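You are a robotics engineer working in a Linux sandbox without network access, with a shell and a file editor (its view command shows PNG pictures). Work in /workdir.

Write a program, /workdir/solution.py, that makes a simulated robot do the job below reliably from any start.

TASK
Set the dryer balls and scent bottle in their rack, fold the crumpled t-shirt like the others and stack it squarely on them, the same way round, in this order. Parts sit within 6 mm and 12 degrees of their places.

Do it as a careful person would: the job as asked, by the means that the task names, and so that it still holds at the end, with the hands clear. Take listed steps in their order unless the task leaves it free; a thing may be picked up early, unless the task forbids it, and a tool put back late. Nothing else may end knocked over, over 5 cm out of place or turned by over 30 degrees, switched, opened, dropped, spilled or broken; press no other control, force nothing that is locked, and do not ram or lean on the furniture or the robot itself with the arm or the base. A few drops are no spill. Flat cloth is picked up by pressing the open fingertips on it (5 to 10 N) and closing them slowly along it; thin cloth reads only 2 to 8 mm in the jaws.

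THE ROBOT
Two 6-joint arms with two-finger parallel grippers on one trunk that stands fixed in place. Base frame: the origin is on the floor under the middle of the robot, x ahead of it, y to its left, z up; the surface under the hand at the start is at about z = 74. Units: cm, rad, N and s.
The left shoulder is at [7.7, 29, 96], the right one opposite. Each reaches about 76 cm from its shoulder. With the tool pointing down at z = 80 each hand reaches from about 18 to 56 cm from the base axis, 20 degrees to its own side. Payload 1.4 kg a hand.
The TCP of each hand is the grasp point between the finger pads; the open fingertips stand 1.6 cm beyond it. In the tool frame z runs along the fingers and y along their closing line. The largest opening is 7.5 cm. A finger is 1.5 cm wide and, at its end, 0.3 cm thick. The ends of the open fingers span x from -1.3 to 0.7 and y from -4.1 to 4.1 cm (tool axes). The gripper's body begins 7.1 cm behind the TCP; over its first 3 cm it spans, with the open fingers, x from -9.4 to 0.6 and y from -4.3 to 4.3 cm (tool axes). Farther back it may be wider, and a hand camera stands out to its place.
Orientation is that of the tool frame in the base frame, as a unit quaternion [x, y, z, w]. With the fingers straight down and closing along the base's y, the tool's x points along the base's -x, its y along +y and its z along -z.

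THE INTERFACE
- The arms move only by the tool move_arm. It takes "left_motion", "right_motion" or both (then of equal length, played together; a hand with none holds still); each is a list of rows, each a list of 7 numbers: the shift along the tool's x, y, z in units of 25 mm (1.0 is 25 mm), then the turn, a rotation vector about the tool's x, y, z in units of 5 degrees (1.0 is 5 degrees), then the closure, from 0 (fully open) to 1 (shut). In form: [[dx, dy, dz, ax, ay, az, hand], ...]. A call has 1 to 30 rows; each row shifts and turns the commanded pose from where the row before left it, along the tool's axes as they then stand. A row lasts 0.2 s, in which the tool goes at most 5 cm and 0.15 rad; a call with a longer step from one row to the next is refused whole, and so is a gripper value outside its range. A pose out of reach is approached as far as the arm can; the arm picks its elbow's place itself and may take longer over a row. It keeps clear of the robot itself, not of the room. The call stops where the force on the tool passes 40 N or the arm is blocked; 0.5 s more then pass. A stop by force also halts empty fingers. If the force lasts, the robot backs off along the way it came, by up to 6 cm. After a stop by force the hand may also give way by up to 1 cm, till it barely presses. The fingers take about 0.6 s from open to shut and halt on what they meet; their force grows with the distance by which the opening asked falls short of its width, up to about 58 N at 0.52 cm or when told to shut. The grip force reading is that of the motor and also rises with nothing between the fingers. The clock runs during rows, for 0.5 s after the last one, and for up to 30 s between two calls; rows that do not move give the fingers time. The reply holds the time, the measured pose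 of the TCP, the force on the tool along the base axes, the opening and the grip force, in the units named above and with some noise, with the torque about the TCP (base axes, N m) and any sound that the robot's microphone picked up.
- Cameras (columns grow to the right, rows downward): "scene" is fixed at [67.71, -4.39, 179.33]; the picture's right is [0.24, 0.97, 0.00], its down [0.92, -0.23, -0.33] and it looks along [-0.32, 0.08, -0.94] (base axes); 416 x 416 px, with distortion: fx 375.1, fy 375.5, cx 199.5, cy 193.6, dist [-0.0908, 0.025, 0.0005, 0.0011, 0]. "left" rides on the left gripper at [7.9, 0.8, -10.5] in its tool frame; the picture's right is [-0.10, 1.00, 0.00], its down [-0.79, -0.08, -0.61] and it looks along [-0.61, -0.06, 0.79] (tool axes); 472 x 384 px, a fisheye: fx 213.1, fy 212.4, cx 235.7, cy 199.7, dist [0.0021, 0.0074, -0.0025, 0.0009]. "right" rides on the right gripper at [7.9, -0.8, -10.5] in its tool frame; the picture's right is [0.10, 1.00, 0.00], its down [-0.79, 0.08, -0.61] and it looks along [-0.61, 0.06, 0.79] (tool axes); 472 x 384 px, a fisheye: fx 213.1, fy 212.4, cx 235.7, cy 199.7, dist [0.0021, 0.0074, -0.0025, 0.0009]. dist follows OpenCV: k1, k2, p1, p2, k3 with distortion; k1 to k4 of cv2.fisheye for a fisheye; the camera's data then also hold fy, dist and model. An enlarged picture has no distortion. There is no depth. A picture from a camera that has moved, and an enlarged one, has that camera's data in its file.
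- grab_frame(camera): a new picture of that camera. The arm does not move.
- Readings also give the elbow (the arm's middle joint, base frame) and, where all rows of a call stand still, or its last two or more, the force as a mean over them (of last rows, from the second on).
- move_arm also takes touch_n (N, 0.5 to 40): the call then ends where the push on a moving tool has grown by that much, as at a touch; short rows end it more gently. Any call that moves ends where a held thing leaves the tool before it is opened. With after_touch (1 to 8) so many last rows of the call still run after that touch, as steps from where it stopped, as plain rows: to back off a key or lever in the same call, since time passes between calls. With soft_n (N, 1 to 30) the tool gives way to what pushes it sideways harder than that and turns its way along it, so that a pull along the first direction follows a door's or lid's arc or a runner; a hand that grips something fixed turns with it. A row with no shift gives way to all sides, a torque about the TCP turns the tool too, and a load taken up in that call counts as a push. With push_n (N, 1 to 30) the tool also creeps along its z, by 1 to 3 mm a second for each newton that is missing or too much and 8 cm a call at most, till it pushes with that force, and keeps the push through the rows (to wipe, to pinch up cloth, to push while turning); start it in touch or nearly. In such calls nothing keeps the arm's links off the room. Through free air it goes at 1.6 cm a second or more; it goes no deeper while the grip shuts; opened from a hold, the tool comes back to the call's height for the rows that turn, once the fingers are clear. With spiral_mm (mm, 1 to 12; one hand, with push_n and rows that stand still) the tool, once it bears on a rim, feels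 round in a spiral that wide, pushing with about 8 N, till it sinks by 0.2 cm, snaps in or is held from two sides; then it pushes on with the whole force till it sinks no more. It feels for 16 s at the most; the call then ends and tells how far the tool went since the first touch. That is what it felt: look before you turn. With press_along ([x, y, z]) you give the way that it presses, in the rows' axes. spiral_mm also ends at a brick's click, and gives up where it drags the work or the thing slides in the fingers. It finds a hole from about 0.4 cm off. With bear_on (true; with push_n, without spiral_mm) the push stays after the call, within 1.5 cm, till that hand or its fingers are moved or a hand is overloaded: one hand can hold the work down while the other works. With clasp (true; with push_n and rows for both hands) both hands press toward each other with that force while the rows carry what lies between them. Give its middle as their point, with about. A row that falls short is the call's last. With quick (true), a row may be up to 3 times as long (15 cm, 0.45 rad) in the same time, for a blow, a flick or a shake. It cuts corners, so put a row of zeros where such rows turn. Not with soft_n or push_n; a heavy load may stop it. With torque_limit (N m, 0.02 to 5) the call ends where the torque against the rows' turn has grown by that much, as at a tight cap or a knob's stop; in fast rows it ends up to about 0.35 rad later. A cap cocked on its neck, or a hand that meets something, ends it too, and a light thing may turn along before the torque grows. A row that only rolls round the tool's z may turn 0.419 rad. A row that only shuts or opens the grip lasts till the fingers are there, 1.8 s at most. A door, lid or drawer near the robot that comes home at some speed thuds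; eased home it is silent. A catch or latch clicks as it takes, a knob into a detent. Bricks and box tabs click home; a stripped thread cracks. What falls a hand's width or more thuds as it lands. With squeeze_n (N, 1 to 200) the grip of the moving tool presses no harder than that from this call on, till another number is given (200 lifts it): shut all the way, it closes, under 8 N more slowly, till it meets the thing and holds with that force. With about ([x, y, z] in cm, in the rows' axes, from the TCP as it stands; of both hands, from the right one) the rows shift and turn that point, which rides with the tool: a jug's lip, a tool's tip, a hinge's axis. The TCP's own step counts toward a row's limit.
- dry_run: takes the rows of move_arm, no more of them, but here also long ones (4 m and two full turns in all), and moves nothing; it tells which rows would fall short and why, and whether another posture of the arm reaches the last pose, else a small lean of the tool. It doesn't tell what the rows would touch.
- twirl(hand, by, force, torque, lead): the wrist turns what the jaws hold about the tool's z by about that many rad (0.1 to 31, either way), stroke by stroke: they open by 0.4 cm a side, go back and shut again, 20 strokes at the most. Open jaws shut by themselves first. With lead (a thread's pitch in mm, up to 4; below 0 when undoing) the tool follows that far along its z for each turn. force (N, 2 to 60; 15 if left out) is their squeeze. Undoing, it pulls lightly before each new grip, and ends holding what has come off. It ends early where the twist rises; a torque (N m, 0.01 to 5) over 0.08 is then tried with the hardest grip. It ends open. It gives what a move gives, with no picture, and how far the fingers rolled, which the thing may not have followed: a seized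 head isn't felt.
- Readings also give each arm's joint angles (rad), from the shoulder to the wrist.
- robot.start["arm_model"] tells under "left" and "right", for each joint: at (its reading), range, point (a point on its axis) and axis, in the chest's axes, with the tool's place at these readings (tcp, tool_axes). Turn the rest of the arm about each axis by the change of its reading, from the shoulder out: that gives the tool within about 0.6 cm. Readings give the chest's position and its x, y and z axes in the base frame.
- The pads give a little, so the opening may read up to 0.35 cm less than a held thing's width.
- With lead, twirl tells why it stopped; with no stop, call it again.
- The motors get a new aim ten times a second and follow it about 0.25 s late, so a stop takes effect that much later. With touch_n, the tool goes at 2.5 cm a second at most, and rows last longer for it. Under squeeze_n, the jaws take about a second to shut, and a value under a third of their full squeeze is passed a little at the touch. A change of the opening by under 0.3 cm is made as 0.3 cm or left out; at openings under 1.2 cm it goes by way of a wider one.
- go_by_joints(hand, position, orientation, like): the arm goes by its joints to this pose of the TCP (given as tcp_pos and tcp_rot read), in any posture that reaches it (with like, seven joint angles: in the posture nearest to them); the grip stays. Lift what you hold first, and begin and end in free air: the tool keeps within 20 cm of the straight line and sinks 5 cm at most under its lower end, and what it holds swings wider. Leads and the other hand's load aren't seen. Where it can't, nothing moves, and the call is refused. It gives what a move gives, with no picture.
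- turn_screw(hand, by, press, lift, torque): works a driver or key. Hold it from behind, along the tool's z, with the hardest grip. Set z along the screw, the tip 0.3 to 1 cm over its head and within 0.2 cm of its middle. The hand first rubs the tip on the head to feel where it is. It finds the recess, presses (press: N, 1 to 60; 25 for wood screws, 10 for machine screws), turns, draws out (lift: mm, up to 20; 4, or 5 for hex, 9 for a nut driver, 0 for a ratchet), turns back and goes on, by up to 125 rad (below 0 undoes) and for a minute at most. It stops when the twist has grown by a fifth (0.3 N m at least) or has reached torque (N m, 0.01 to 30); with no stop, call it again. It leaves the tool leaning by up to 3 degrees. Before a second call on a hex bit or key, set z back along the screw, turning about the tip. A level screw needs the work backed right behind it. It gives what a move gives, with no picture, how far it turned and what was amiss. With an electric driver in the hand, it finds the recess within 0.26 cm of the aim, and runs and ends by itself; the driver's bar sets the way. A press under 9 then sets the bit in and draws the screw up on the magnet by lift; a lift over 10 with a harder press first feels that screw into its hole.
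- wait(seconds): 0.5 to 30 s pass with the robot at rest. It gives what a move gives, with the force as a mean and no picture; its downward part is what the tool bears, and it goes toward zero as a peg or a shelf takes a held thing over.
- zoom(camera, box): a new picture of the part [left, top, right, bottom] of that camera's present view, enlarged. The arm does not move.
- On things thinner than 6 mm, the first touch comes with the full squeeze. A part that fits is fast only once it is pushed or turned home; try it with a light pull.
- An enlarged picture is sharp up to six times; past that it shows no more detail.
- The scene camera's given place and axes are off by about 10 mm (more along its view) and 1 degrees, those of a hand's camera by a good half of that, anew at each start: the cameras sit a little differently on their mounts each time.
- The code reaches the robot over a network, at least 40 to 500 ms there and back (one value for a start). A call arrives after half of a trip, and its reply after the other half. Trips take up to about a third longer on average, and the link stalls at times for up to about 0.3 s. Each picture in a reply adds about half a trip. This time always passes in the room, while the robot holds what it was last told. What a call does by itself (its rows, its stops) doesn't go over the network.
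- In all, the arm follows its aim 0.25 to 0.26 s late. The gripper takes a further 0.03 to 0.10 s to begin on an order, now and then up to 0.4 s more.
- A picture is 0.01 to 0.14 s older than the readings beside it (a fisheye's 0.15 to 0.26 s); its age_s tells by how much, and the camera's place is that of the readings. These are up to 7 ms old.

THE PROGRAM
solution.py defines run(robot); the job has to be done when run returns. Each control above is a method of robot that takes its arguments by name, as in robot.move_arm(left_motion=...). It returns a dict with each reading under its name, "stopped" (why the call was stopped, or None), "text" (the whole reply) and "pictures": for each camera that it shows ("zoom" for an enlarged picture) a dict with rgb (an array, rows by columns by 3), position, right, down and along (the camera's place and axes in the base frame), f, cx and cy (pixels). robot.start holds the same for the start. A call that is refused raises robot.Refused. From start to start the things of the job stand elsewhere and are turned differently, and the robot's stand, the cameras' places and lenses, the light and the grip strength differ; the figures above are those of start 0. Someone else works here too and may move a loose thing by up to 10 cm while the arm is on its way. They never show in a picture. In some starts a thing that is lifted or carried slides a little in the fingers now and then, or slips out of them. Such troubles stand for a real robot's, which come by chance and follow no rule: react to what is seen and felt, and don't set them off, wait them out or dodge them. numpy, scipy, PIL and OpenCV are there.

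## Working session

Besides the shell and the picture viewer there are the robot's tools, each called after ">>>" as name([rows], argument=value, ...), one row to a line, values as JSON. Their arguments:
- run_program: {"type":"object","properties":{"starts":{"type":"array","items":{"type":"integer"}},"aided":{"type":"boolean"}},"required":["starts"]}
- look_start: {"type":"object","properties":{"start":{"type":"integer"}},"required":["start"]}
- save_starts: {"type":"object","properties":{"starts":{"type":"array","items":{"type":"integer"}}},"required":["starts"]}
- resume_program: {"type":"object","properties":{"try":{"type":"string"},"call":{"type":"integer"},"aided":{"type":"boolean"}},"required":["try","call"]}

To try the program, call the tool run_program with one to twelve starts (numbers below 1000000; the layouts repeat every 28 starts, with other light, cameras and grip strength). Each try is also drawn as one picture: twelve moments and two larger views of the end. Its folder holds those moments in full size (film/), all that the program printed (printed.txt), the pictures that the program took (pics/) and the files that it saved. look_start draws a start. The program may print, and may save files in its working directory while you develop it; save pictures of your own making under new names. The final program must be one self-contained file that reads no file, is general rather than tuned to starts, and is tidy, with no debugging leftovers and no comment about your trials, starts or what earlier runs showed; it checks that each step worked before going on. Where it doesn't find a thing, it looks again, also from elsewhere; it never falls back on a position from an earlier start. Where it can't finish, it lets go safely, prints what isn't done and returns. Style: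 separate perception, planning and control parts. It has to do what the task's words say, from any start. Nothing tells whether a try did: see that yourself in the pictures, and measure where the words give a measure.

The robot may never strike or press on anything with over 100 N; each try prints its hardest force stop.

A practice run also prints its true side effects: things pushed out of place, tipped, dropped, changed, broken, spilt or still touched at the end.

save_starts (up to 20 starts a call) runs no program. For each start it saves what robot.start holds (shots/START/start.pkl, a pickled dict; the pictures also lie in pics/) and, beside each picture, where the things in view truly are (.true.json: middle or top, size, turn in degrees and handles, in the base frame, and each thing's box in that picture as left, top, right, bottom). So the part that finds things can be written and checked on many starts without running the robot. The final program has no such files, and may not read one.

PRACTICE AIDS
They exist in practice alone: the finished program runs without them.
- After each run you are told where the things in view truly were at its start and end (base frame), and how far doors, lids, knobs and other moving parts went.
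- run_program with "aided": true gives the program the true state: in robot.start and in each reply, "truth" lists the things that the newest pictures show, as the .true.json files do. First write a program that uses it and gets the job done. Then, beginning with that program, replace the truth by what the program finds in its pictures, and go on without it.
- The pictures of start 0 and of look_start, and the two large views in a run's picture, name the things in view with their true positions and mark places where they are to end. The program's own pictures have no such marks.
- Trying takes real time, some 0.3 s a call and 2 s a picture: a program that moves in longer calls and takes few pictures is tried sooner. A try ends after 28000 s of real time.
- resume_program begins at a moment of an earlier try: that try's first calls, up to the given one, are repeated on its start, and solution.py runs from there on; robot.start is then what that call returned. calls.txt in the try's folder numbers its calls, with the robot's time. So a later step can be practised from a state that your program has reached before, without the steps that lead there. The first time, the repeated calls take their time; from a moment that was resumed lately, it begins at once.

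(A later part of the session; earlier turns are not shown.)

```bash
cd /workdir; cat src/d_plan.py src/f_control.py
```

```text
# ----------------------------------------------------------------------------------------------
# Planning
# ----------------------------------------------------------------------------------------------

SAFE_Z = 87.5
EXTRA_LEANS = sorted(range(-56, 104, 2), key=abs)
TILTS = sorted(range(-40, 52, 4), key=abs)
BALL_HOLD = np.array([-0.3, 0.0, 0.3])
BOTTLE_HOLD, BOTTLE_WAIST, BOTTLE_SLANT = np.array([-0.3, 0.0, 0.0]), 4.0, 14
FINGER_POINTS = np.array([(-1.1, 1.4), (0.5, 1.4), (0.4, -0.5), (-2.6, -0.5), (0.4, -2.5), (-2.0, -2.5), (-4.5, -2.5),
                          (0.4, -5.0), (-3.2, -5.0), (-7.0, -5.0)])

Grip = namedtuple("Grip", "score pose tilt")


def shifted(pose, shift):
    return Pose(pose.pos + shift, pose.rot)


def raised(pose, height):
    return shifted(pose, (0.0, 0.0, height))


def solve(hand, point, yaw=None, lean=(0.0, 0.0), hold=(0.0, 0.0, 0.0), margin=0.06):
    """The pose that brings the tool's point hold to a place, with as much more lean as the arm needs, or None."""
    point, heading = np.asarray(point, float), bearing(hand, point)
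    for extra in EXTRA_LEANS:
        rot = attitude(heading if yaw is None else yaw, lean + extra * unit(heading))
        pose = Pose(point - rot @ hold, rot)
        if reachable(hand, pose, margin):
            return pose
    return None


def blend(hand, start, end, shares, polar=False):
    """Poses between two poses, turning the way that the wrist can; with polar, on an arc round the arm's axis."""
    (yaw, lean), (end_yaw, end_lean) = yaw_and_lean(start.rot), yaw_and_lean(end.rot)
    heading, end_heading = bearing(hand, start.pos), bearing(hand, end.pos)
    turn = wrap(end_heading - heading) + wrap(end_yaw - end_heading) - wrap(yaw - heading)
    poses = []
    for share in shares:
        point = start.pos + share * (end.pos - start.pos)
        if polar:
            out = (1 - share) * stretch(hand, start.pos) + share * stretch(hand, end.pos)
            point[:2] = arm_base(hand) + out * unit(heading + share * wrap(end_heading - heading))
        poses.append(solve(hand, point, yaw + share * turn, lean + share * (end_lean - lean), margin=0.03))
        if poses[-1] is None:
            raise Trouble(f"the {hand} arm cannot reach {np.round(point)}")
    return poses


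def rows_between(poses):
    """The shifts and turns of move_arm that lead through the poses."""
    return np.array([np.append((b.pos - a.pos) @ a.rot / 2.5, Rotation.from_matrix(a.rot.T @ b.rot).as_rotvec(degrees=True) / 5)
                     for a, b in zip(poses, poses[1:])])


def weave(starts, paths, step):
    """For each hand its pose at every row; the hands pass the poses of their paths together."""
    tracks = {hand: [starts[hand]] for hand in paths}
    for ends in zip(*paths.values()):
        count = 1
        while True:
            shares = np.arange(1, count + 1) / count
            legs = {hand: blend(hand, tracks[hand][-1], end, shares) for hand, end in zip(paths, ends)}
            rows = np.vstack([rows_between(tracks[hand][-1:] + leg) for hand, leg in legs.items()])
            excess = max(length(rows[:, :3]).max() * 2.5 / step, length(rows[:, 3:]).max() * 5 / 8.2)
            if excess <= 1:
                break
            count = max(count + 1, int(count * min(excess, 2.0 if count > 1 else 60.0)))
            if count > 90:
                raise Trouble("no smooth way for the arm")
        for hand, leg in legs.items():
            tracks[hand] += leg
    return tracks


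def route(hand, start, end, height=SAFE_Z):
    """A path that rises clear of the things on the table, swings round the arm's axis and comes down."""
    above_start, above_end = (raised(pose, max(0.0, height - pose.pos[2])) for pose in (start, end))
    return [above_start] + blend(hand, above_start, above_end, (0.25, 0.5, 0.75, 1.0), polar=True) + [end]


def park_pose(hand):
    return Pose(np.array([20.0, 57.0 * SIDE[hand], 96.0]), attitude(60.0 * SIDE[hand]))


def lookout(hand, point, distance=15.0):
    """A pose from which the hand's camera has a free view round a point."""
    for extra in range(0, 30, 3):
        pose = solve(hand, point, hold=(3.0, 0.0, distance + extra), margin=0.1)
        if pose is not None and pose.pos[2] > SAFE_Z - 1:
            return pose
    return solve(hand, at(arm_base(hand) + 50 * unit(bearing(hand, point)), 98.0), lean=30 * unit(bearing(hand, point)))


def posts(places, top, radius):
    """Upright obstacles with round tops, as rows of x, y, the height of the top's centre and the radius."""
    places = np.reshape(places, (-1, 2))
    return np.column_stack([places, np.full(len(places), top - radius), np.full(len(places), radius)])


def clearance(pose, opening, obstacles):
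    """The least gap between the hand and the obstacles or, but for the fingers, the table."""
    fingers = np.vstack([np.insert(FINGER_POINTS, 1, side * (opening / 2 + 0.25), axis=1) for side in (-1, 1)])
    body, body_radii = (values[1:] for values in hand_balls(pose))
    points = np.vstack([pose.pos + fingers @ pose.rot.T, body])
    radii = np.append(np.full(len(fingers), 0.3), body_radii + 0.5)
    gaps = np.hypot(length(points[:, None, :2] - obstacles[:, :2]), np.maximum(points[:, 2:] - obstacles[:, 2], 0))
    return min((gaps - radii[:, None] - obstacles[:, 3]).min(initial=9.0), (body[:, 2] - body_radii).min() - TABLE_Z)


def grip_poses(hand, point, hold, yaws, tilts, rise=7.0):
    """For each yaw, the pose with the first of these tilts about the closing line that the arm reaches with ease."""
    out = at(unit(bearing(hand, point)), 0.0)
    for yaw in yaws:
        for tilt in tilts:
            rot = attitude(yaw, tilt * unit(yaw))
            pose = Pose(point - rot @ hold, rot)
            if all(reachable(hand, shifted(pose, s)) for s in (out - (0, 0, 1), -out, (0, 0, rise))):
                yield pose, yaw, tilt
                break


def best_grip(hand, point, hold, opening, obstacles, tilts=TILTS, failed=()):
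    """The grip at a point that keeps best clear of the obstacles and of failed poses, with little tilt and roll, or None."""
    heading, grips = bearing(hand, point), []
    for pose, yaw, tilt in grip_poses(hand, point, hold, heading + np.arange(-100, 101, 10), tilts):
        alike = sum(length(pose.pos - other.pos) < 3.0 and np.trace(pose.rot.T @ other.rot) > 2.7 for other in failed)
        ease = -0.02 * abs(tilt) - 0.003 * abs(yaw - heading) - 0.6 * alike - 0.2 * max(0.0, 4.5 - body_gap(pose))
        grips.append(Grip(min(clearance(pose, opening, obstacles), 1.6) + ease, pose, tilt))
    return max(grips, key=first, default=None)


def bottle_grips(hand, source, target, obstacles, failed, slant=0):
    """The score and the grips that take the upright bottle from one foot point to another, with a slant there, or None."""
    pairs = []
    for tilt in TILTS:
        take = best_grip(hand, source + BOTTLE_WAIST * UP, BOTTLE_HOLD, 6.0, obstacles, [tilt], failed)
        put = take and best_grip(hand, target + BOTTLE_WAIST * UP, BOTTLE_HOLD, 4.0, obstacles, [tilt + slant], failed)
        if put:
            pairs.append((min(take.score, put.score + 0.02 * slant), take, put))
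    return max(pairs, key=first, default=None)


def relay_spots(table, obstacles):
    """Free places on the table that both hands reach, the best first."""
    spots = np.moveaxis(np.mgrid[max(table.near + 7, 30):56:2, -20:21:2], 0, -1).reshape(-1, 2)
    room = (length(spots[:, None] - obstacles[:, :2]) - obstacles[:, 3]).min(axis=1)
    cost = np.maximum(np.maximum(stretch("left", spots), stretch("right", spots)), 44) - 4 * np.minimum(room, 8)
    return spots[np.argsort(cost)][:40]


# ----------------------------------------------------------------------------------------------
# Control
# ----------------------------------------------------------------------------------------------

FULL_OPENING = 7.5


class Arms:
    """Moves the hands. The rows of move_arm are relative, so it keeps track of the commanded poses."""

    def __init__(self, robot):
        self.robot, self.reading = robot, robot.start
        self.aim = {hand: self.pose(hand) for hand in SIDE}
        self.closure = {hand: 0.0 for hand in SIDE}
        self.unsure = set(SIDE)

    def pose(self, hand):
        return Pose(np.array(self.reading[hand + "_tcp_pos"]), Rotation.from_quat(self.reading[hand + "_tcp_rot"]).as_matrix())

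    def opening(self, hand):
        return self.reading[hand + "_opening"]

    def load(self, hand):
        """The upward push on the hand, in N."""
        return self.reading[hand + "_ft_force"][2]

    def _send(self, rows, **options):
        motions = {hand + "_motion": [[*map(float, row), self.closure[hand]] for row in rows[hand]] for hand in rows}
        self.reading = self.robot.move_arm(**motions, **options)
        if self.reading["stopped"] or "push_n" in options:
            log('   !! STOP', self.reading["stopped"], {h: self.pose(h).pos for h in rows})  #D
            self.aim.update({hand: self.pose(hand) for hand in rows})
            self.unsure.update(rows)

    def _short_row(self):
        """The number of the row that fell short of its pose in the last call, or None."""
        notes = [value for name, value in self.reading.items() if "out of reach" in name]
        if notes: log('   !! SHORT', {k: v for k, v in self.reading.items() if "out of reach" in k}, {h: self.pose(h).pos for h in SIDE})  #D
        return min((int(number) for note in notes for number in re.findall(r"\d+", note)[:1]), default=None)

    def move(self, paths, step=4.5):
        """Leads the hands along their paths, in step with each other."""
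        tracks = weave(self.aim, paths, step)
        for start in range(0, min(map(len, tracks.values())) - 1, 30):
            parts = {hand: track[start:start + 31] for hand, track in tracks.items()}
            self._send({hand: rows_between(part) for hand, part in parts.items()})
            stop = self.reading["stopped"]
            if stop and "blocked" in stop and all(length(self.aim[hand].pos - paths[hand][-1].pos) < 1.5 for hand in paths):
                return
            if stop:
                raise Trouble("the arm was " + stop.split(";")[0])
            short = self._short_row()
            self.aim.update({hand: part[min(short or 30, len(part) - 1)] for hand, part in parts.items()})
            if short:
                self.unsure.update(parts)
                raise Trouble("the arm fell short of a pose")

    def shift(self, shifts, step=3.0):
        self.move({hand: [shifted(self.aim[hand], shift)] for hand, shift in shifts.items()}, step)

    def travel(self, goals, height=SAFE_Z):
        self.move({hand: route(hand, self.aim[hand], goal, height) for hand, goal in goals.items()})

    def settle(self, places, tolerance=0.3, tries=3, axes=(1, 1, 1)):
        """Moves the command on till the soft arms have truly brought their TCPs to the places."""
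        for _ in range(tries):
            errors = {hand: (place - self.pose(hand).pos) * axes for hand, place in places.items()}
            errors = {hand: error for hand, error in errors.items() if length(error) > tolerance}
            if errors:
                self.shift({hand: error * min(1.0, 4.0 / length(error)) for hand, error in errors.items()})

    def set_opening(self, hands, opening, **options):
        self.closure.update({hand: round(1 - opening / FULL_OPENING, 3) for hand in hands})
        self._send({hand: np.zeros((1, 6)) for hand in hands}, **options)

    def shut(self, hands, force):
        self.set_opening(hands, 0.0, squeeze_n=force)

    def park(self, hands=tuple(SIDE)):
        """Takes the hands out of the way and out of the scene camera's view, and opens them."""
        away = [hand for hand in hands if length(self.aim[hand].pos - park_pose(hand).pos) > 0.5]
        if away:
            self.travel({hand: park_pose(hand) for hand in away})
        for hand in self.unsure & set(hands):
            pose = park_pose(hand)
            self.reading = self.robot.go_by_joints(hand=hand, position=pose.pos.tolist(),
                                                   orientation=Rotation.from_matrix(pose.rot).as_quat().tolist(),
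                                                   like=list(self.reading[hand + "_joint angles"]))
            self.aim[hand] = pose
            self.unsure.discard(hand)
```

```bash
cd /workdir; cat src/g_job.py src/z_run.py
```

```text
# ----------------------------------------------------------------------------------------------
# The job
# ----------------------------------------------------------------------------------------------

HOVER = 7.0
BALL_FORCE, BOTTLE_FORCE = 20.0, 50.0


class Workplace:
    """The robot, and what is known about the things on its table."""

    def __init__(self, robot):
        self.arms = Arms(robot)
        self.eyes = Eyes(robot, self.arms)
        self.table = self.rack = self.bottle = self.pile = None
        self.balls, self.filled, self.bottle_seated = [], np.zeros(len(SEATS), bool), False
        self.cloth, self.false_bottles, self.false_balls = np.zeros((0, 2)), [], []

    def window(self):
        """Middle and half size of the table's top."""
        near, far, right, left = self.table
        return np.array([near + far, right + left]) / 2, np.array([far - near, left - right]) / 2 + 2

    def views(self):
        """Views of the table: first from the scene camera, then from the hands, from one place after the other."""
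        self.arms.park()
        yield self.eyes.scene()
        middle = min(self.window()[0][0], 50.0)
        for y in (25.0, 0.0, -25.0, -50.0):
            yield self.eyes.zoom(np.array([middle, y]), 32.0)
        for hand, sides in (("right", (-50.0, -15.0, -70.0)), ("left", (10.0, 40.0))):
            for y in sides:
                self.arms.travel({hand: lookout(hand, (middle, y, TABLE_Z), 25.0)})
                yield self.eyes.hand(hand)
            self.arms.park()

    def find_table_and_rack(self):
        """Finds both, and tunes the scene camera to the left arm by a close look at the rack."""
        self.arms.park()
        self.table = find_table(self.eyes.scene())
        for view in self.views():
            rack, match = find_rack(view, *self.window(), range(0, 360, 3), 0.3)
            view = self.eyes.zoom(rack.origin, 20.0)
            rack, match = find_rack(view, rack.origin, 8.0, range(0, 360, 2))
            log('rack', rack.origin, rack.heading, match)  #D
            if match < 0.28:
                continue
            middle, turn, _ = fit_edges(view, rack_edges(view, rack, filled_seats(view, rack)), at(rack.origin, RACK_Z),
                                        (0.8, 0.8, 2.0, 0.01, 0.01, 0.03), 0.3)
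            rack = Frame(rack.origin, rack.heading + angle_of(turn[:, 0]))
            self.arms.park(["right"])
            self.arms.travel({"left": lookout("left", at(rack.origin, RACK_Z))})
            view = self.eyes.hand("left")
            close, _ = find_rack(view, rack.origin, 6.0, rack.heading + np.arange(-8, 9, 2))
            guesses = [Frame(origin, rack.heading) for origin in (close.origin, rack.origin)]
            seen, turn, match = max((fit_rack(view, guess, filled_seats(view, guess), (0.0, 0.0)) for guess in guesses), key=last)
            way = (seen - view.tool.pos) @ turn
            log('rack close', view.tool.pos + way, '%.2f' % match, 'scene', middle, tr('rack', view.tool.pos + way))  #D
            if match > 0.5:
                self.rack = Frame(view.tool.pos + way, rack.heading)
                self.eyes.offset += at(self.rack.origin, RACK_Z) - middle
                self.arms.park()
                self.table = find_table(self.eyes.scene())
                return
        raise Trouble("the rack was not found")

    def look_at_rack(self):
        """Finds the rack anew, with the arms out of the way."""
        self.arms.park()
        view = self.eyes.zoom(self.rack.origin, 27.0)
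        self.rack, _ = find_rack(view, self.rack.origin, 13.0, self.rack.heading + np.arange(-60, 61, 1.5))
        self.filled = filled_seats(view, self.rack)

    def look_for_balls(self):
        self.balls = []
        for view in self.views():
            if not self.balls:
                plan = Plan(view, *self.window(), TABLE_Z + 2, 0.5)
                self.cloth = plan.xy[::3, ::3][cloth_mask(plan)[::3, ::3]] if not view.fisheye else self.cloth
            known = [*at(np.reshape(self.balls, (-1, 2)), BALL_Z), *at(self.rack.world(SEATS[self.filled]), SEATED_BALL_Z)]
            self.balls += [ball for ball in find_balls(view, self.table, *self.window())
                           if all(view.miss(at(ball, BALL_Z), other) > (4.5 if view.fisheye else 3.3) for other in known)
                           and sum(length(ball - other) < 2.0 for other in self.false_balls) < 3]
            if len(self.balls) + self.filled.sum() >= len(SEATS):
                return

    def look_for_bottle(self):
        def free(xy):
            clear = on_table(self.table, xy, -1.0) & (xy[..., 1] < self.table.left - 2) & (self.rack.distance(xy, RACK_SIZE) > 0.5)
            for ball in self.balls:
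                clear &= length(xy - ball) > 3.0
            return clear

        self.bottle = None
        for view in self.views():
            found = []
            for foot, _ in find_bottle(view, *self.window(), free):
                close = view if view.fisheye else self.eyes.zoom(foot, 8.0)
                for place, likeness in find_bottle(close, foot, 3.0, free)[:1]:
                    doubt = 0.25 * sum(length(place - other) < 2.0 for other in self.false_bottles)
                    found.append((likeness + last(fit_bottle(close, place, 0.25)) - doubt, place))
            log('bottle candidates', [(round(m, 2), p[:2].round().tolist()) for m, p in sorted(found, key=first)[::-1][:2]])  #D
            if found and max(found, key=first)[0] > 0.95:
                self.bottle = max(found, key=first)[1]
                return

    def obstacles(self, but=None):
        """All that stands on the table, but for the thing at one place."""
        top = np.moveaxis(np.mgrid[-5.6:5.7:1.6, -11.2:11.3:1.6], 0, -1)
        things = [posts(self.balls, BALL_Z + BALL_RADIUS, BALL_RADIUS),
                  posts(self.rack.world(SEATS[self.filled]), SEATED_BALL_Z + BALL_RADIUS, BALL_RADIUS)]
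        if self.bottle is not None:
            things.append(posts(self.bottle[:2], self.bottle[2] + BOTTLE_HEIGHT + 0.5, BOTTLE_RADIUS + 0.6))
        things = np.vstack(things)
        if but is not None:
            things = things[length(things[:, :2] - but[:2]) > 1.0]
        return np.vstack([things, posts(self.rack.world(top), RACK_Z - 0.8, 1.0), posts(self.cloth, TABLE_Z + 3.5, 0.6)])


class Racking:
    """Sets the balls and the bottle in the rack."""

    def __init__(self, place):
        self.place, self.arms, self.eyes = place, place.arms, place.eyes
        self.tilts, self.residuals, self.failed = {}, [], []
        self.held_foot, self.held_up, self.bottle_on_rack = None, None, False

    def run(self):
        """Gives what is left undone."""
        place, failures = self.place, {"ball": 0, "bottle": 0}
        for _ in range(14):
            place.look_at_rack()
            place.look_for_balls()
            if not self.bottle_on_rack and failures["bottle"] < 5:
                place.look_for_bottle()
            log('survey', np.array(place.table), 'balls', len(place.balls), place.filled * 1, place.bottle)  #D
            steps = [("ball", seat, SEATS[seat]) for seat in np.flatnonzero(~place.filled)] * (failures["ball"] < 9)
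            steps += [("bottle", None, SOCKET)] * (place.bottle is not None and not place.bottle_seated and failures["bottle"] < 5)
            steps = [step for step in steps if place.balls or step[0] == "bottle"]
            if not steps:
                break
            steps.sort(key=lambda step: (failures[step[0]] // 2, step[0] == "ball", -stretch("left", place.rack.world(step[2]))))
            for kind, seat, _ in steps:
                try:
                    if kind == "bottle":
                        self.seat_bottle()
                    elif place.balls:
                        self.seat_ball(seat)
                except Trouble as trouble:
                    print(f"Racking a {kind}: {trouble}.")
                    failures[kind] += 1
                    self.put_down_all()
                    break
        if self.residuals:
            self.eyes.offset[:2] += np.median(self.residuals, axis=0)
        empty = int((~place.filled).sum())
        return [f"{empty} of the balls not in the rack"] * (empty > 0) + ["the bottle not in the rack"] * (not place.bottle_seated)

    def put_down_all(self):
        """Sets down whatever a hand still holds, on a free spot."""
        for hand in SIDE:
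            if self.arms.closure[hand] == 1 and self.arms.opening(hand) > 1.0:
                self.set_aside(hand)
            elif self.arms.closure[hand] > 0:
                self.arms.shift({hand: (0, 0, max(0.0, SAFE_Z - self.arms.aim[hand].pos[2]))})
                self.arms.set_opening([hand], FULL_OPENING)

    def set_aside(self, hand):
        """Sets the held ball or bottle down where both hands reach it. Gives that spot."""
        obstacles, options = self.place.obstacles(), []
        for spot in relay_spots(self.place.table, obstacles)[::3]:
            if self.arms.opening(hand) > 3.5:
                grip = best_grip(hand, at(spot, BALL_Z + 0.3), BALL_HOLD, 6.4, obstacles)
            else:
                grip = best_grip(hand, at(spot, TABLE_Z + BOTTLE_WAIST), BOTTLE_HOLD, 4.0, obstacles, [self.tilts[hand]])
            options += [(grip.score - 0.01 * len(options), grip.pose, spot)] if grip else []
        if not options:
            raise Trouble("there is no free spot on the table")
        _, pose, spot = max(options, key=first)
        self.set_down(hand, pose)
        return spot

    def set_down(self, hand, pose):
        self.arms.travel({hand: raised(pose, 3.0)})
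        self.arms.settle({hand: pose.pos + (0, 0, 3.0)}, 0.6, 1)
        self.arms.shift({hand: (0, 0, -3.4 if self.arms.opening(hand) > 3.5 else -4.6)}, 1.0)
        self.let_go(hand)

    def let_go(self, hand):
        self.arms.set_opening([hand], self.arms.opening(hand) + 0.7)
        self.arms.set_opening([hand], min(self.arms.opening(hand) + 1.2, 6.4))
        self.arms.shift({hand: (0, 0, HOVER)})
        self.arms.closure[hand] = 0.0

    def check_hold(self, hand, width):
        if abs(self.arms.opening(hand) - width) > 0.6:
            raise Trouble(f"nothing is held: the {hand} hand reads {self.arms.opening(hand)} cm")

    def sight_hole(self, hand, spot):
        """The hand's view, where it shows a hole of the rack, and the turn that levels it. Follows a rack that has moved."""
        for last_look in (False, True):
            view = self.eyes.hand(hand)
            free = view.screens
            view.screens = free + [(view.tool.pos, view.opening / 2 + 0.6)]
            hole, turn, match = fit_rack(view, self.place.rack, self.place.filled, spot)
            view.screens = free
            if match < .6: log('   rack match %.2f' % match)  #D
            if match > (0.4 if last_look else 0.5):
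                return view, hole, turn
            if not last_look:
                pose, before = self.arms.aim[hand], self.place.rack.world(spot)
                self.place.look_at_rack()
                self.arms.travel({hand: shifted(raised(pose, 1.5), at(self.place.rack.world(spot) - before, 0.0))})
        raise Trouble("the rack is not seen from the hand")

    # The balls

    def choose_ball(self):
        """The hand and the ball that are easiest, the left hand being the one that reaches the rack."""
        options = []
        for hand, (index, ball) in itertools.product(SIDE, enumerate(self.place.balls)):
            grip = best_grip(hand, at(ball, BALL_Z), BALL_HOLD, FULL_OPENING, self.place.obstacles(ball), failed=self.failed)
            if grip:
                doubt = sum(length(ball - other) < 2.0 for other in self.place.false_balls) + (not on_table(self.place.table, ball))
                options.append((grip.score - 0.55 * (hand == "right") - doubt, hand, index, grip))
        if not options:
            raise Trouble("no ball is in reach")
        return max(options, key=first)[1:]

    def take_ball(self, hand, index, grip):
        place, arms = self.place, self.arms
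        expected, leeway = place.balls.pop(index), 3.3 + 1.2 * min(len(self.failed), 2)
        self.failed.append(grip.pose)
        arms.park([OTHER[hand]])
        arms.travel({hand: raised(grip.pose, HOVER)})
        view = self.eyes.hand(hand)
        near = [ball for ball in find_balls(view, place.table, expected, 7.0) if length(ball - expected) < leeway]
        centre, match = fit_ball(view, at(min(near, key=lambda ball: length(ball - expected), default=expected), BALL_Z))
        log('ball', hand, expected, 'tilt', grip.tilt, 'score %.1f' % grip.score, 'seen', centre - at(expected, BALL_Z), '%.2f' % match, len(near), tr('dryer', centre))  #D
        seated = (length(place.rack.world(SEATS[place.filled]) - centre[:2]) < 2.2).any()
        if match < (0.28 if near else 0.6) or length(centre[:2] - expected) > leeway or seated:
            place.false_balls += [expected] * int(not near or seated)
            raise Trouble("the ball is not where it was")
        self.residuals.append(centre[:2] - expected)
        target = centre - arms.pose(hand).rot @ BALL_HOLD
        arms.shift({hand: target + 4.0 * UP - arms.pose(hand).pos})
        arms.settle({hand: target + 4.0 * UP}, 0.4, 2, (1, 1, 0))
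        centre, match = fit_ball(self.eyes.hand(hand), centre)
        if match < .7 or length(centre - arms.pose(hand).rot @ BALL_HOLD - target) > .8: log('   again', centre - arms.pose(hand).rot @ BALL_HOLD - target, '%.2f' % match)  #D
        if match < 0.25:
            raise Trouble("the ball has gone")
        target = centre - arms.pose(hand).rot @ BALL_HOLD
        arms.settle({hand: target}, 0.45, 1, (1, 1, 0))
        arms.shift({hand: target - arms.pose(hand).pos}, 2.0)
        arms.settle({hand: target}, 0.6, 2, (0, 0, 1))
        arms.shut([hand], BALL_FORCE)
        self.check_hold(hand, 2 * BALL_RADIUS - 0.25)
        self.failed.pop()

    def seat_ball(self, seat):
        place, arms = self.place, self.arms
        hand, index, grip = self.choose_ball()
        if hand == "right":
            self.take_ball(hand, index, grip)
            spot = self.set_aside(hand)
            place.balls.append(spot)
            hand, index = "left", -1
            grip = best_grip(hand, at(spot, BALL_Z), BALL_HOLD, FULL_OPENING, place.obstacles(spot))
        put = best_grip(hand, at(place.rack.world(SEATS[seat]), SEATED_BALL_Z + 0.3), BALL_HOLD, 6.4, place.obstacles())
        if put is None or grip is None:
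            raise Trouble("the seat is out of reach")
        self.take_ball(hand, index, grip)
        arms.travel({hand: raised(put.pose, 5.5)})
        self.check_hold(hand, 2 * BALL_RADIUS - 0.25)
        view, hole, turn = self.sight_hole(hand, SEATS[seat])
        way = (hole - view.tool.pos - view.tool.rot @ BALL_HOLD) @ turn
        target = view.tool.pos + way + (SEATED_BALL_Z - RACK_Z + 0.3) * UP
        arms.shift({hand: target + (0, 0, 2.5) - arms.pose(hand).pos})
        arms.settle({hand: target}, 0.4, 2, (1, 1, 0))
        arms.shift({hand: target - arms.pose(hand).pos}, 1.5)
        if arms.load(hand) < 3.0:
            arms.settle({hand: target + 0.4 * UP}, 0.6, 1, (0, 0, 1))
        log('   seat', seat, 'tilt', put.tilt, 'score %.1f' % put.score, 'err', arms.pose(hand).pos - target, 'vs plan', target - put.pose.pos)  #D
        self.check_hold(hand, 2 * BALL_RADIUS - 0.25)
        self.let_go(hand)
        place.filled[seat] = True

    # The bottle

    def take_bottle(self, hand, grip):
        place, arms = self.place, self.arms
        self.failed.append(grip.pose)
        arms.park([OTHER[hand]])
        arms.travel({hand: raised(grip.pose, HOVER)})
        view = self.eyes.hand(hand)
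        guesses = [foot for foot, _ in find_bottle(view, place.bottle, 4.0)[:2]] + [place.bottle]
        foot, up, match = max((fit_bottle(view, guess, 0.7) for guess in guesses), key=last)
        log('bottle', hand, place.bottle, 'tilt', grip.tilt, 'score %.1f' % grip.score, 'seen', foot - place.bottle, '%.2f' % match, tr('bottle', foot))  #D
        if match < 0.65:
            place.false_bottles.append(place.bottle)
            self.bottle_on_rack = False
            raise Trouble("the bottle is not where it was")
        self.tilts[hand] = grip.tilt
        self.grasp_bottle(hand, foot, up, (4.5, 0.0))
        self.failed.pop()

    def grasp_bottle(self, hand, foot, up, heights):
        """Comes down on the bottle by these heights over the grip, looking at it from each, and shuts."""
        arms = self.arms
        self.place.bottle, self.bottle_on_rack, arms.closure[hand] = None, False, 0.2
        for height in heights:
            target = foot + BOTTLE_WAIST * up + height * UP - arms.pose(hand).rot @ BOTTLE_HOLD
            arms.shift({hand: target - arms.pose(hand).pos}, 2.0)
            arms.settle({hand: target}, 0.35, 2)
            foot, up, match = fit_bottle(self.eyes.hand(hand), foot, 0.5, up)
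            if match < .8: log('   again', foot + (0, 0, BOTTLE_WAIST + height) - arms.pose(hand).rot @ BOTTLE_HOLD - arms.pose(hand).pos, '%.2f' % match)  #D
            if match < 0.6:
                raise Trouble("the bottle has gone")
        tool = arms.pose(hand)
        arms.shut([hand], BOTTLE_FORCE)
        self.check_hold(hand, 2 * BOTTLE_RADIUS - 0.1)
        self.held_foot, self.held_up = (foot - tool.pos) @ tool.rot * (1, 0, 1), up @ tool.rot * (1, 0, 1)
        self.held_up /= length(self.held_up)

    def way_to_socket(self, in_air=False):
        """The true way from the held bottle's foot to the socket's mouth, and the bottle's axis; it may have slid."""
        self.check_hold("left", 2 * BOTTLE_RADIUS - 0.1)
        view, hole, turn = self.sight_hole("left", SOCKET)
        tool = view.tool
        foot, up = tool.pos + tool.rot @ self.held_foot, tool.rot @ self.held_up
        fits = [fit_bottle(view, foot, spread, up, sway) for spread, sway in ((0.3, 0.04), (0.6, 0.15))]
        slid = last(fits[1]) > last(fits[0]) + 0.1
        if last(fits[int(slid)]) > 0.6:
            foot, up, _ = fits[int(slid)]
        log('   way', (hole - foot) @ turn, 'slid', (foot - view.tool.pos) @ view.tool.rot - self.held_foot, 'up', up @ turn, '%.2f %.2f' % (fits[0][2], fits[1][2]), tb())  #D
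        if in_air and slid:
            self.held_foot, self.held_up = (foot - tool.pos) @ tool.rot, up @ tool.rot
        return (hole - foot) @ turn, up @ turn

    def camera_side(self):
        return -at(unit(yaw_and_lean(self.arms.aim["left"].rot)[0]), 0.0)

    def slanted(self, up, slant):
        """The hand's pose that turns the held bottle about its foot, till it leans to the camera by the angle slant."""
        aim, back = self.arms.aim["left"], self.camera_side()
        turn = turn_about(np.cross(UP, back) * np.clip(math.radians(slant) - math.asin(up @ back), -0.4, 0.4))
        foot = aim.pos + aim.rot @ self.held_foot
        return Pose(foot + turn @ (aim.pos - foot), turn @ aim.rot)

    def right_bottle(self, up):
        """Sets the bottle upright in its socket, pressing it down."""
        arms, back = self.arms, self.camera_side()
        slack = (arms.aim["left"].pos - arms.pose("left").pos) @ back
        pose = shifted(self.slanted(up, 0), -0.6 * slack * back - 0.8 * UP * (arms.load("left") < 8.0))
        nearer = (shifted(pose, way * back) for way in (0.0, 0.7, 1.4, 2.0))
        arms.move({"left": [next((other for other in nearer if reachable("left", other, 0.03)), pose)]}, 1.0)

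    def seat_bottle(self):
        """Takes the bottle to its socket, by way of a better spot on the table if the hand would have to lean much."""
        place, arms = self.place, self.arms
        socket, obstacles = at(place.rack.world(SOCKET), RACK_Z - SOCKET_DEPTH), place.obstacles(place.bottle)
        direct = bottle_grips("left", place.bottle, socket, obstacles, self.failed, BOTTLE_SLANT)
        alone = best_grip("left", socket + BOTTLE_WAIST * UP, BOTTLE_HOLD, 4.0, obstacles, np.add(TILTS, BOTTLE_SLANT))
        if alone is None:
            raise Trouble("the bottle's socket is out of reach")
        if direct is None or direct[0] < alone.score - 0.1:
            relays = []
            for spot in at(relay_spots(place.table, obstacles)[::5], TABLE_Z):
                onward = bottle_grips("left", spot, socket, obstacles, self.failed, BOTTLE_SLANT)
                for hand in SIDE:
                    there = bottle_grips(hand, place.bottle, spot, obstacles, self.failed)
                    if there and onward:
                        relays.append((min(there[0], onward[0]), hand, there, onward, spot))
                if relays and max(relays, key=first)[0] > alone.score - 0.1:
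                    break
            if relays and (direct is None or max(relays, key=first)[0] > direct[0] + 0.2):
                _, hand, (_, take, put), direct, spot = max(relays, key=first)
                self.take_bottle(hand, take)
                self.set_down(hand, put.pose)
                place.bottle = spot
        if direct is None:
            raise Trouble("the bottle is out of reach")
        self.take_bottle("left", direct[1])
        arms.travel({"left": raised(direct[2].pose, SOCKET_DEPTH + 4.0)})
        log('   socket tilt', direct[2].tilt, 'score %.1f' % direct[2].score, 'foot', self.held_foot)  #D
        self.insert_bottle()
        for _ in range(3):
            self.let_go("left")
            foot, up = self.inspect_socket()
            if place.bottle_seated or not self.bottle_on_rack:
                break
            self.grasp_bottle("left", foot, up, (0.0,))
            self.right_bottle(self.way_to_socket()[1])
        else:
            self.insert_bottle()
            self.let_go("left")
            self.inspect_socket()
        if not place.bottle_seated:
            raise Trouble("the bottle does not stand in its socket")

    def inspect_socket(self):
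        """Tells from above whether the bottle stands right in its socket, wrong, or not there. Gives its foot and axis."""
        place = self.place
        view, hole, turn = self.sight_hole("left", SOCKET)
        fits = [fit_bottle(view, hole - depth * turn[:, 2], spread, turn[:, 2], sway)
                for depth, spread, sway in ((SOCKET_DEPTH, 0.15, 0.05), (0.8, 0.4, 0.2))]
        foot, up, match = fits[int(last(fits[1]) > last(fits[0]) + 0.12)]
        top = (foot + BOTTLE_HEIGHT * up - hole) @ turn
        log('   socket: top', top, up @ turn, '%.2f %.2f' % (fits[0][2], fits[1][2]), tb())  #D
        self.bottle_on_rack = match > 0.55
        place.bottle_seated = self.bottle_on_rack and length(top[:2]) < 1.1 and top[2] < BOTTLE_HEIGHT - 0.5
        place.bottle = at(place.rack.world(SOCKET), RACK_Z - SOCKET_DEPTH) if self.bottle_on_rack else None
        return foot, up

    def insert_bottle(self):
        """Dips the low edge of the slanted bottle into the socket and draws it down the wall, which centres it."""
        arms, back = self.arms, self.camera_side()
        for aside in (0.0, 0.0, 0.3, -0.3):
            arms.shift({"left": max(0.0, RACK_Z + BOTTLE_WAIST + 4.0 - arms.aim["left"].pos[2]) * UP})
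            way, up = self.way_to_socket(in_air=True)
            arms.move({"left": [shifted(self.slanted(up, BOTTLE_SLANT), way + 2.6 * UP - 0.8 * back)]}, 1.5)
            mouth = self.way_to_socket(in_air=True)[0] + arms.pose("left").pos
            arms.settle({"left": mouth + 1.1 * UP - 0.5 * back + aside * np.cross(UP, back)}, 0.15, 4, (1, 1, 0.6))
            arms.shift({"left": (mouth[2] - 0.9 - arms.pose("left").pos[2]) * UP}, 0.5)
            touch = arms.pose("left").pos[2]
            log('   down', arms.pose("left").pos - mouth, arms.reading['left_ft_force'])  #D
            for _ in range(6):
                moved = arms.pose("left").pos - mouth
                if touch - arms.pose("left").pos[2] > 0.65 or moved[2] < -1.5 or moved @ back > 0.7:
                    break
                arms.shift({"left": 0.7 * back - 0.45 * UP * (arms.load("left") < 7.0)}, 0.35)
            log('   swept', _, arms.pose("left").pos - mouth, arms.reading['left_ft_force'])  #D
            way, up = self.way_to_socket()
            height = arms.pose("left").pos[2]
            if np.average((way[2], mouth[2] - height, touch - height + 0.3), weights=(1, 1, 2)) > 0.65:
                self.right_bottle(up)
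                return
        arms.shift({"left": 5.0 * UP})
        raise Trouble("the bottle does not go into its socket")


def run(robot):
    robot = spy(robot)  #D
    place = Workplace(robot)
    place.find_table_and_rack()
    undone = Racking(place).run()
    print("Not done: " + "; ".join(undone) if undone else "Done.")
```

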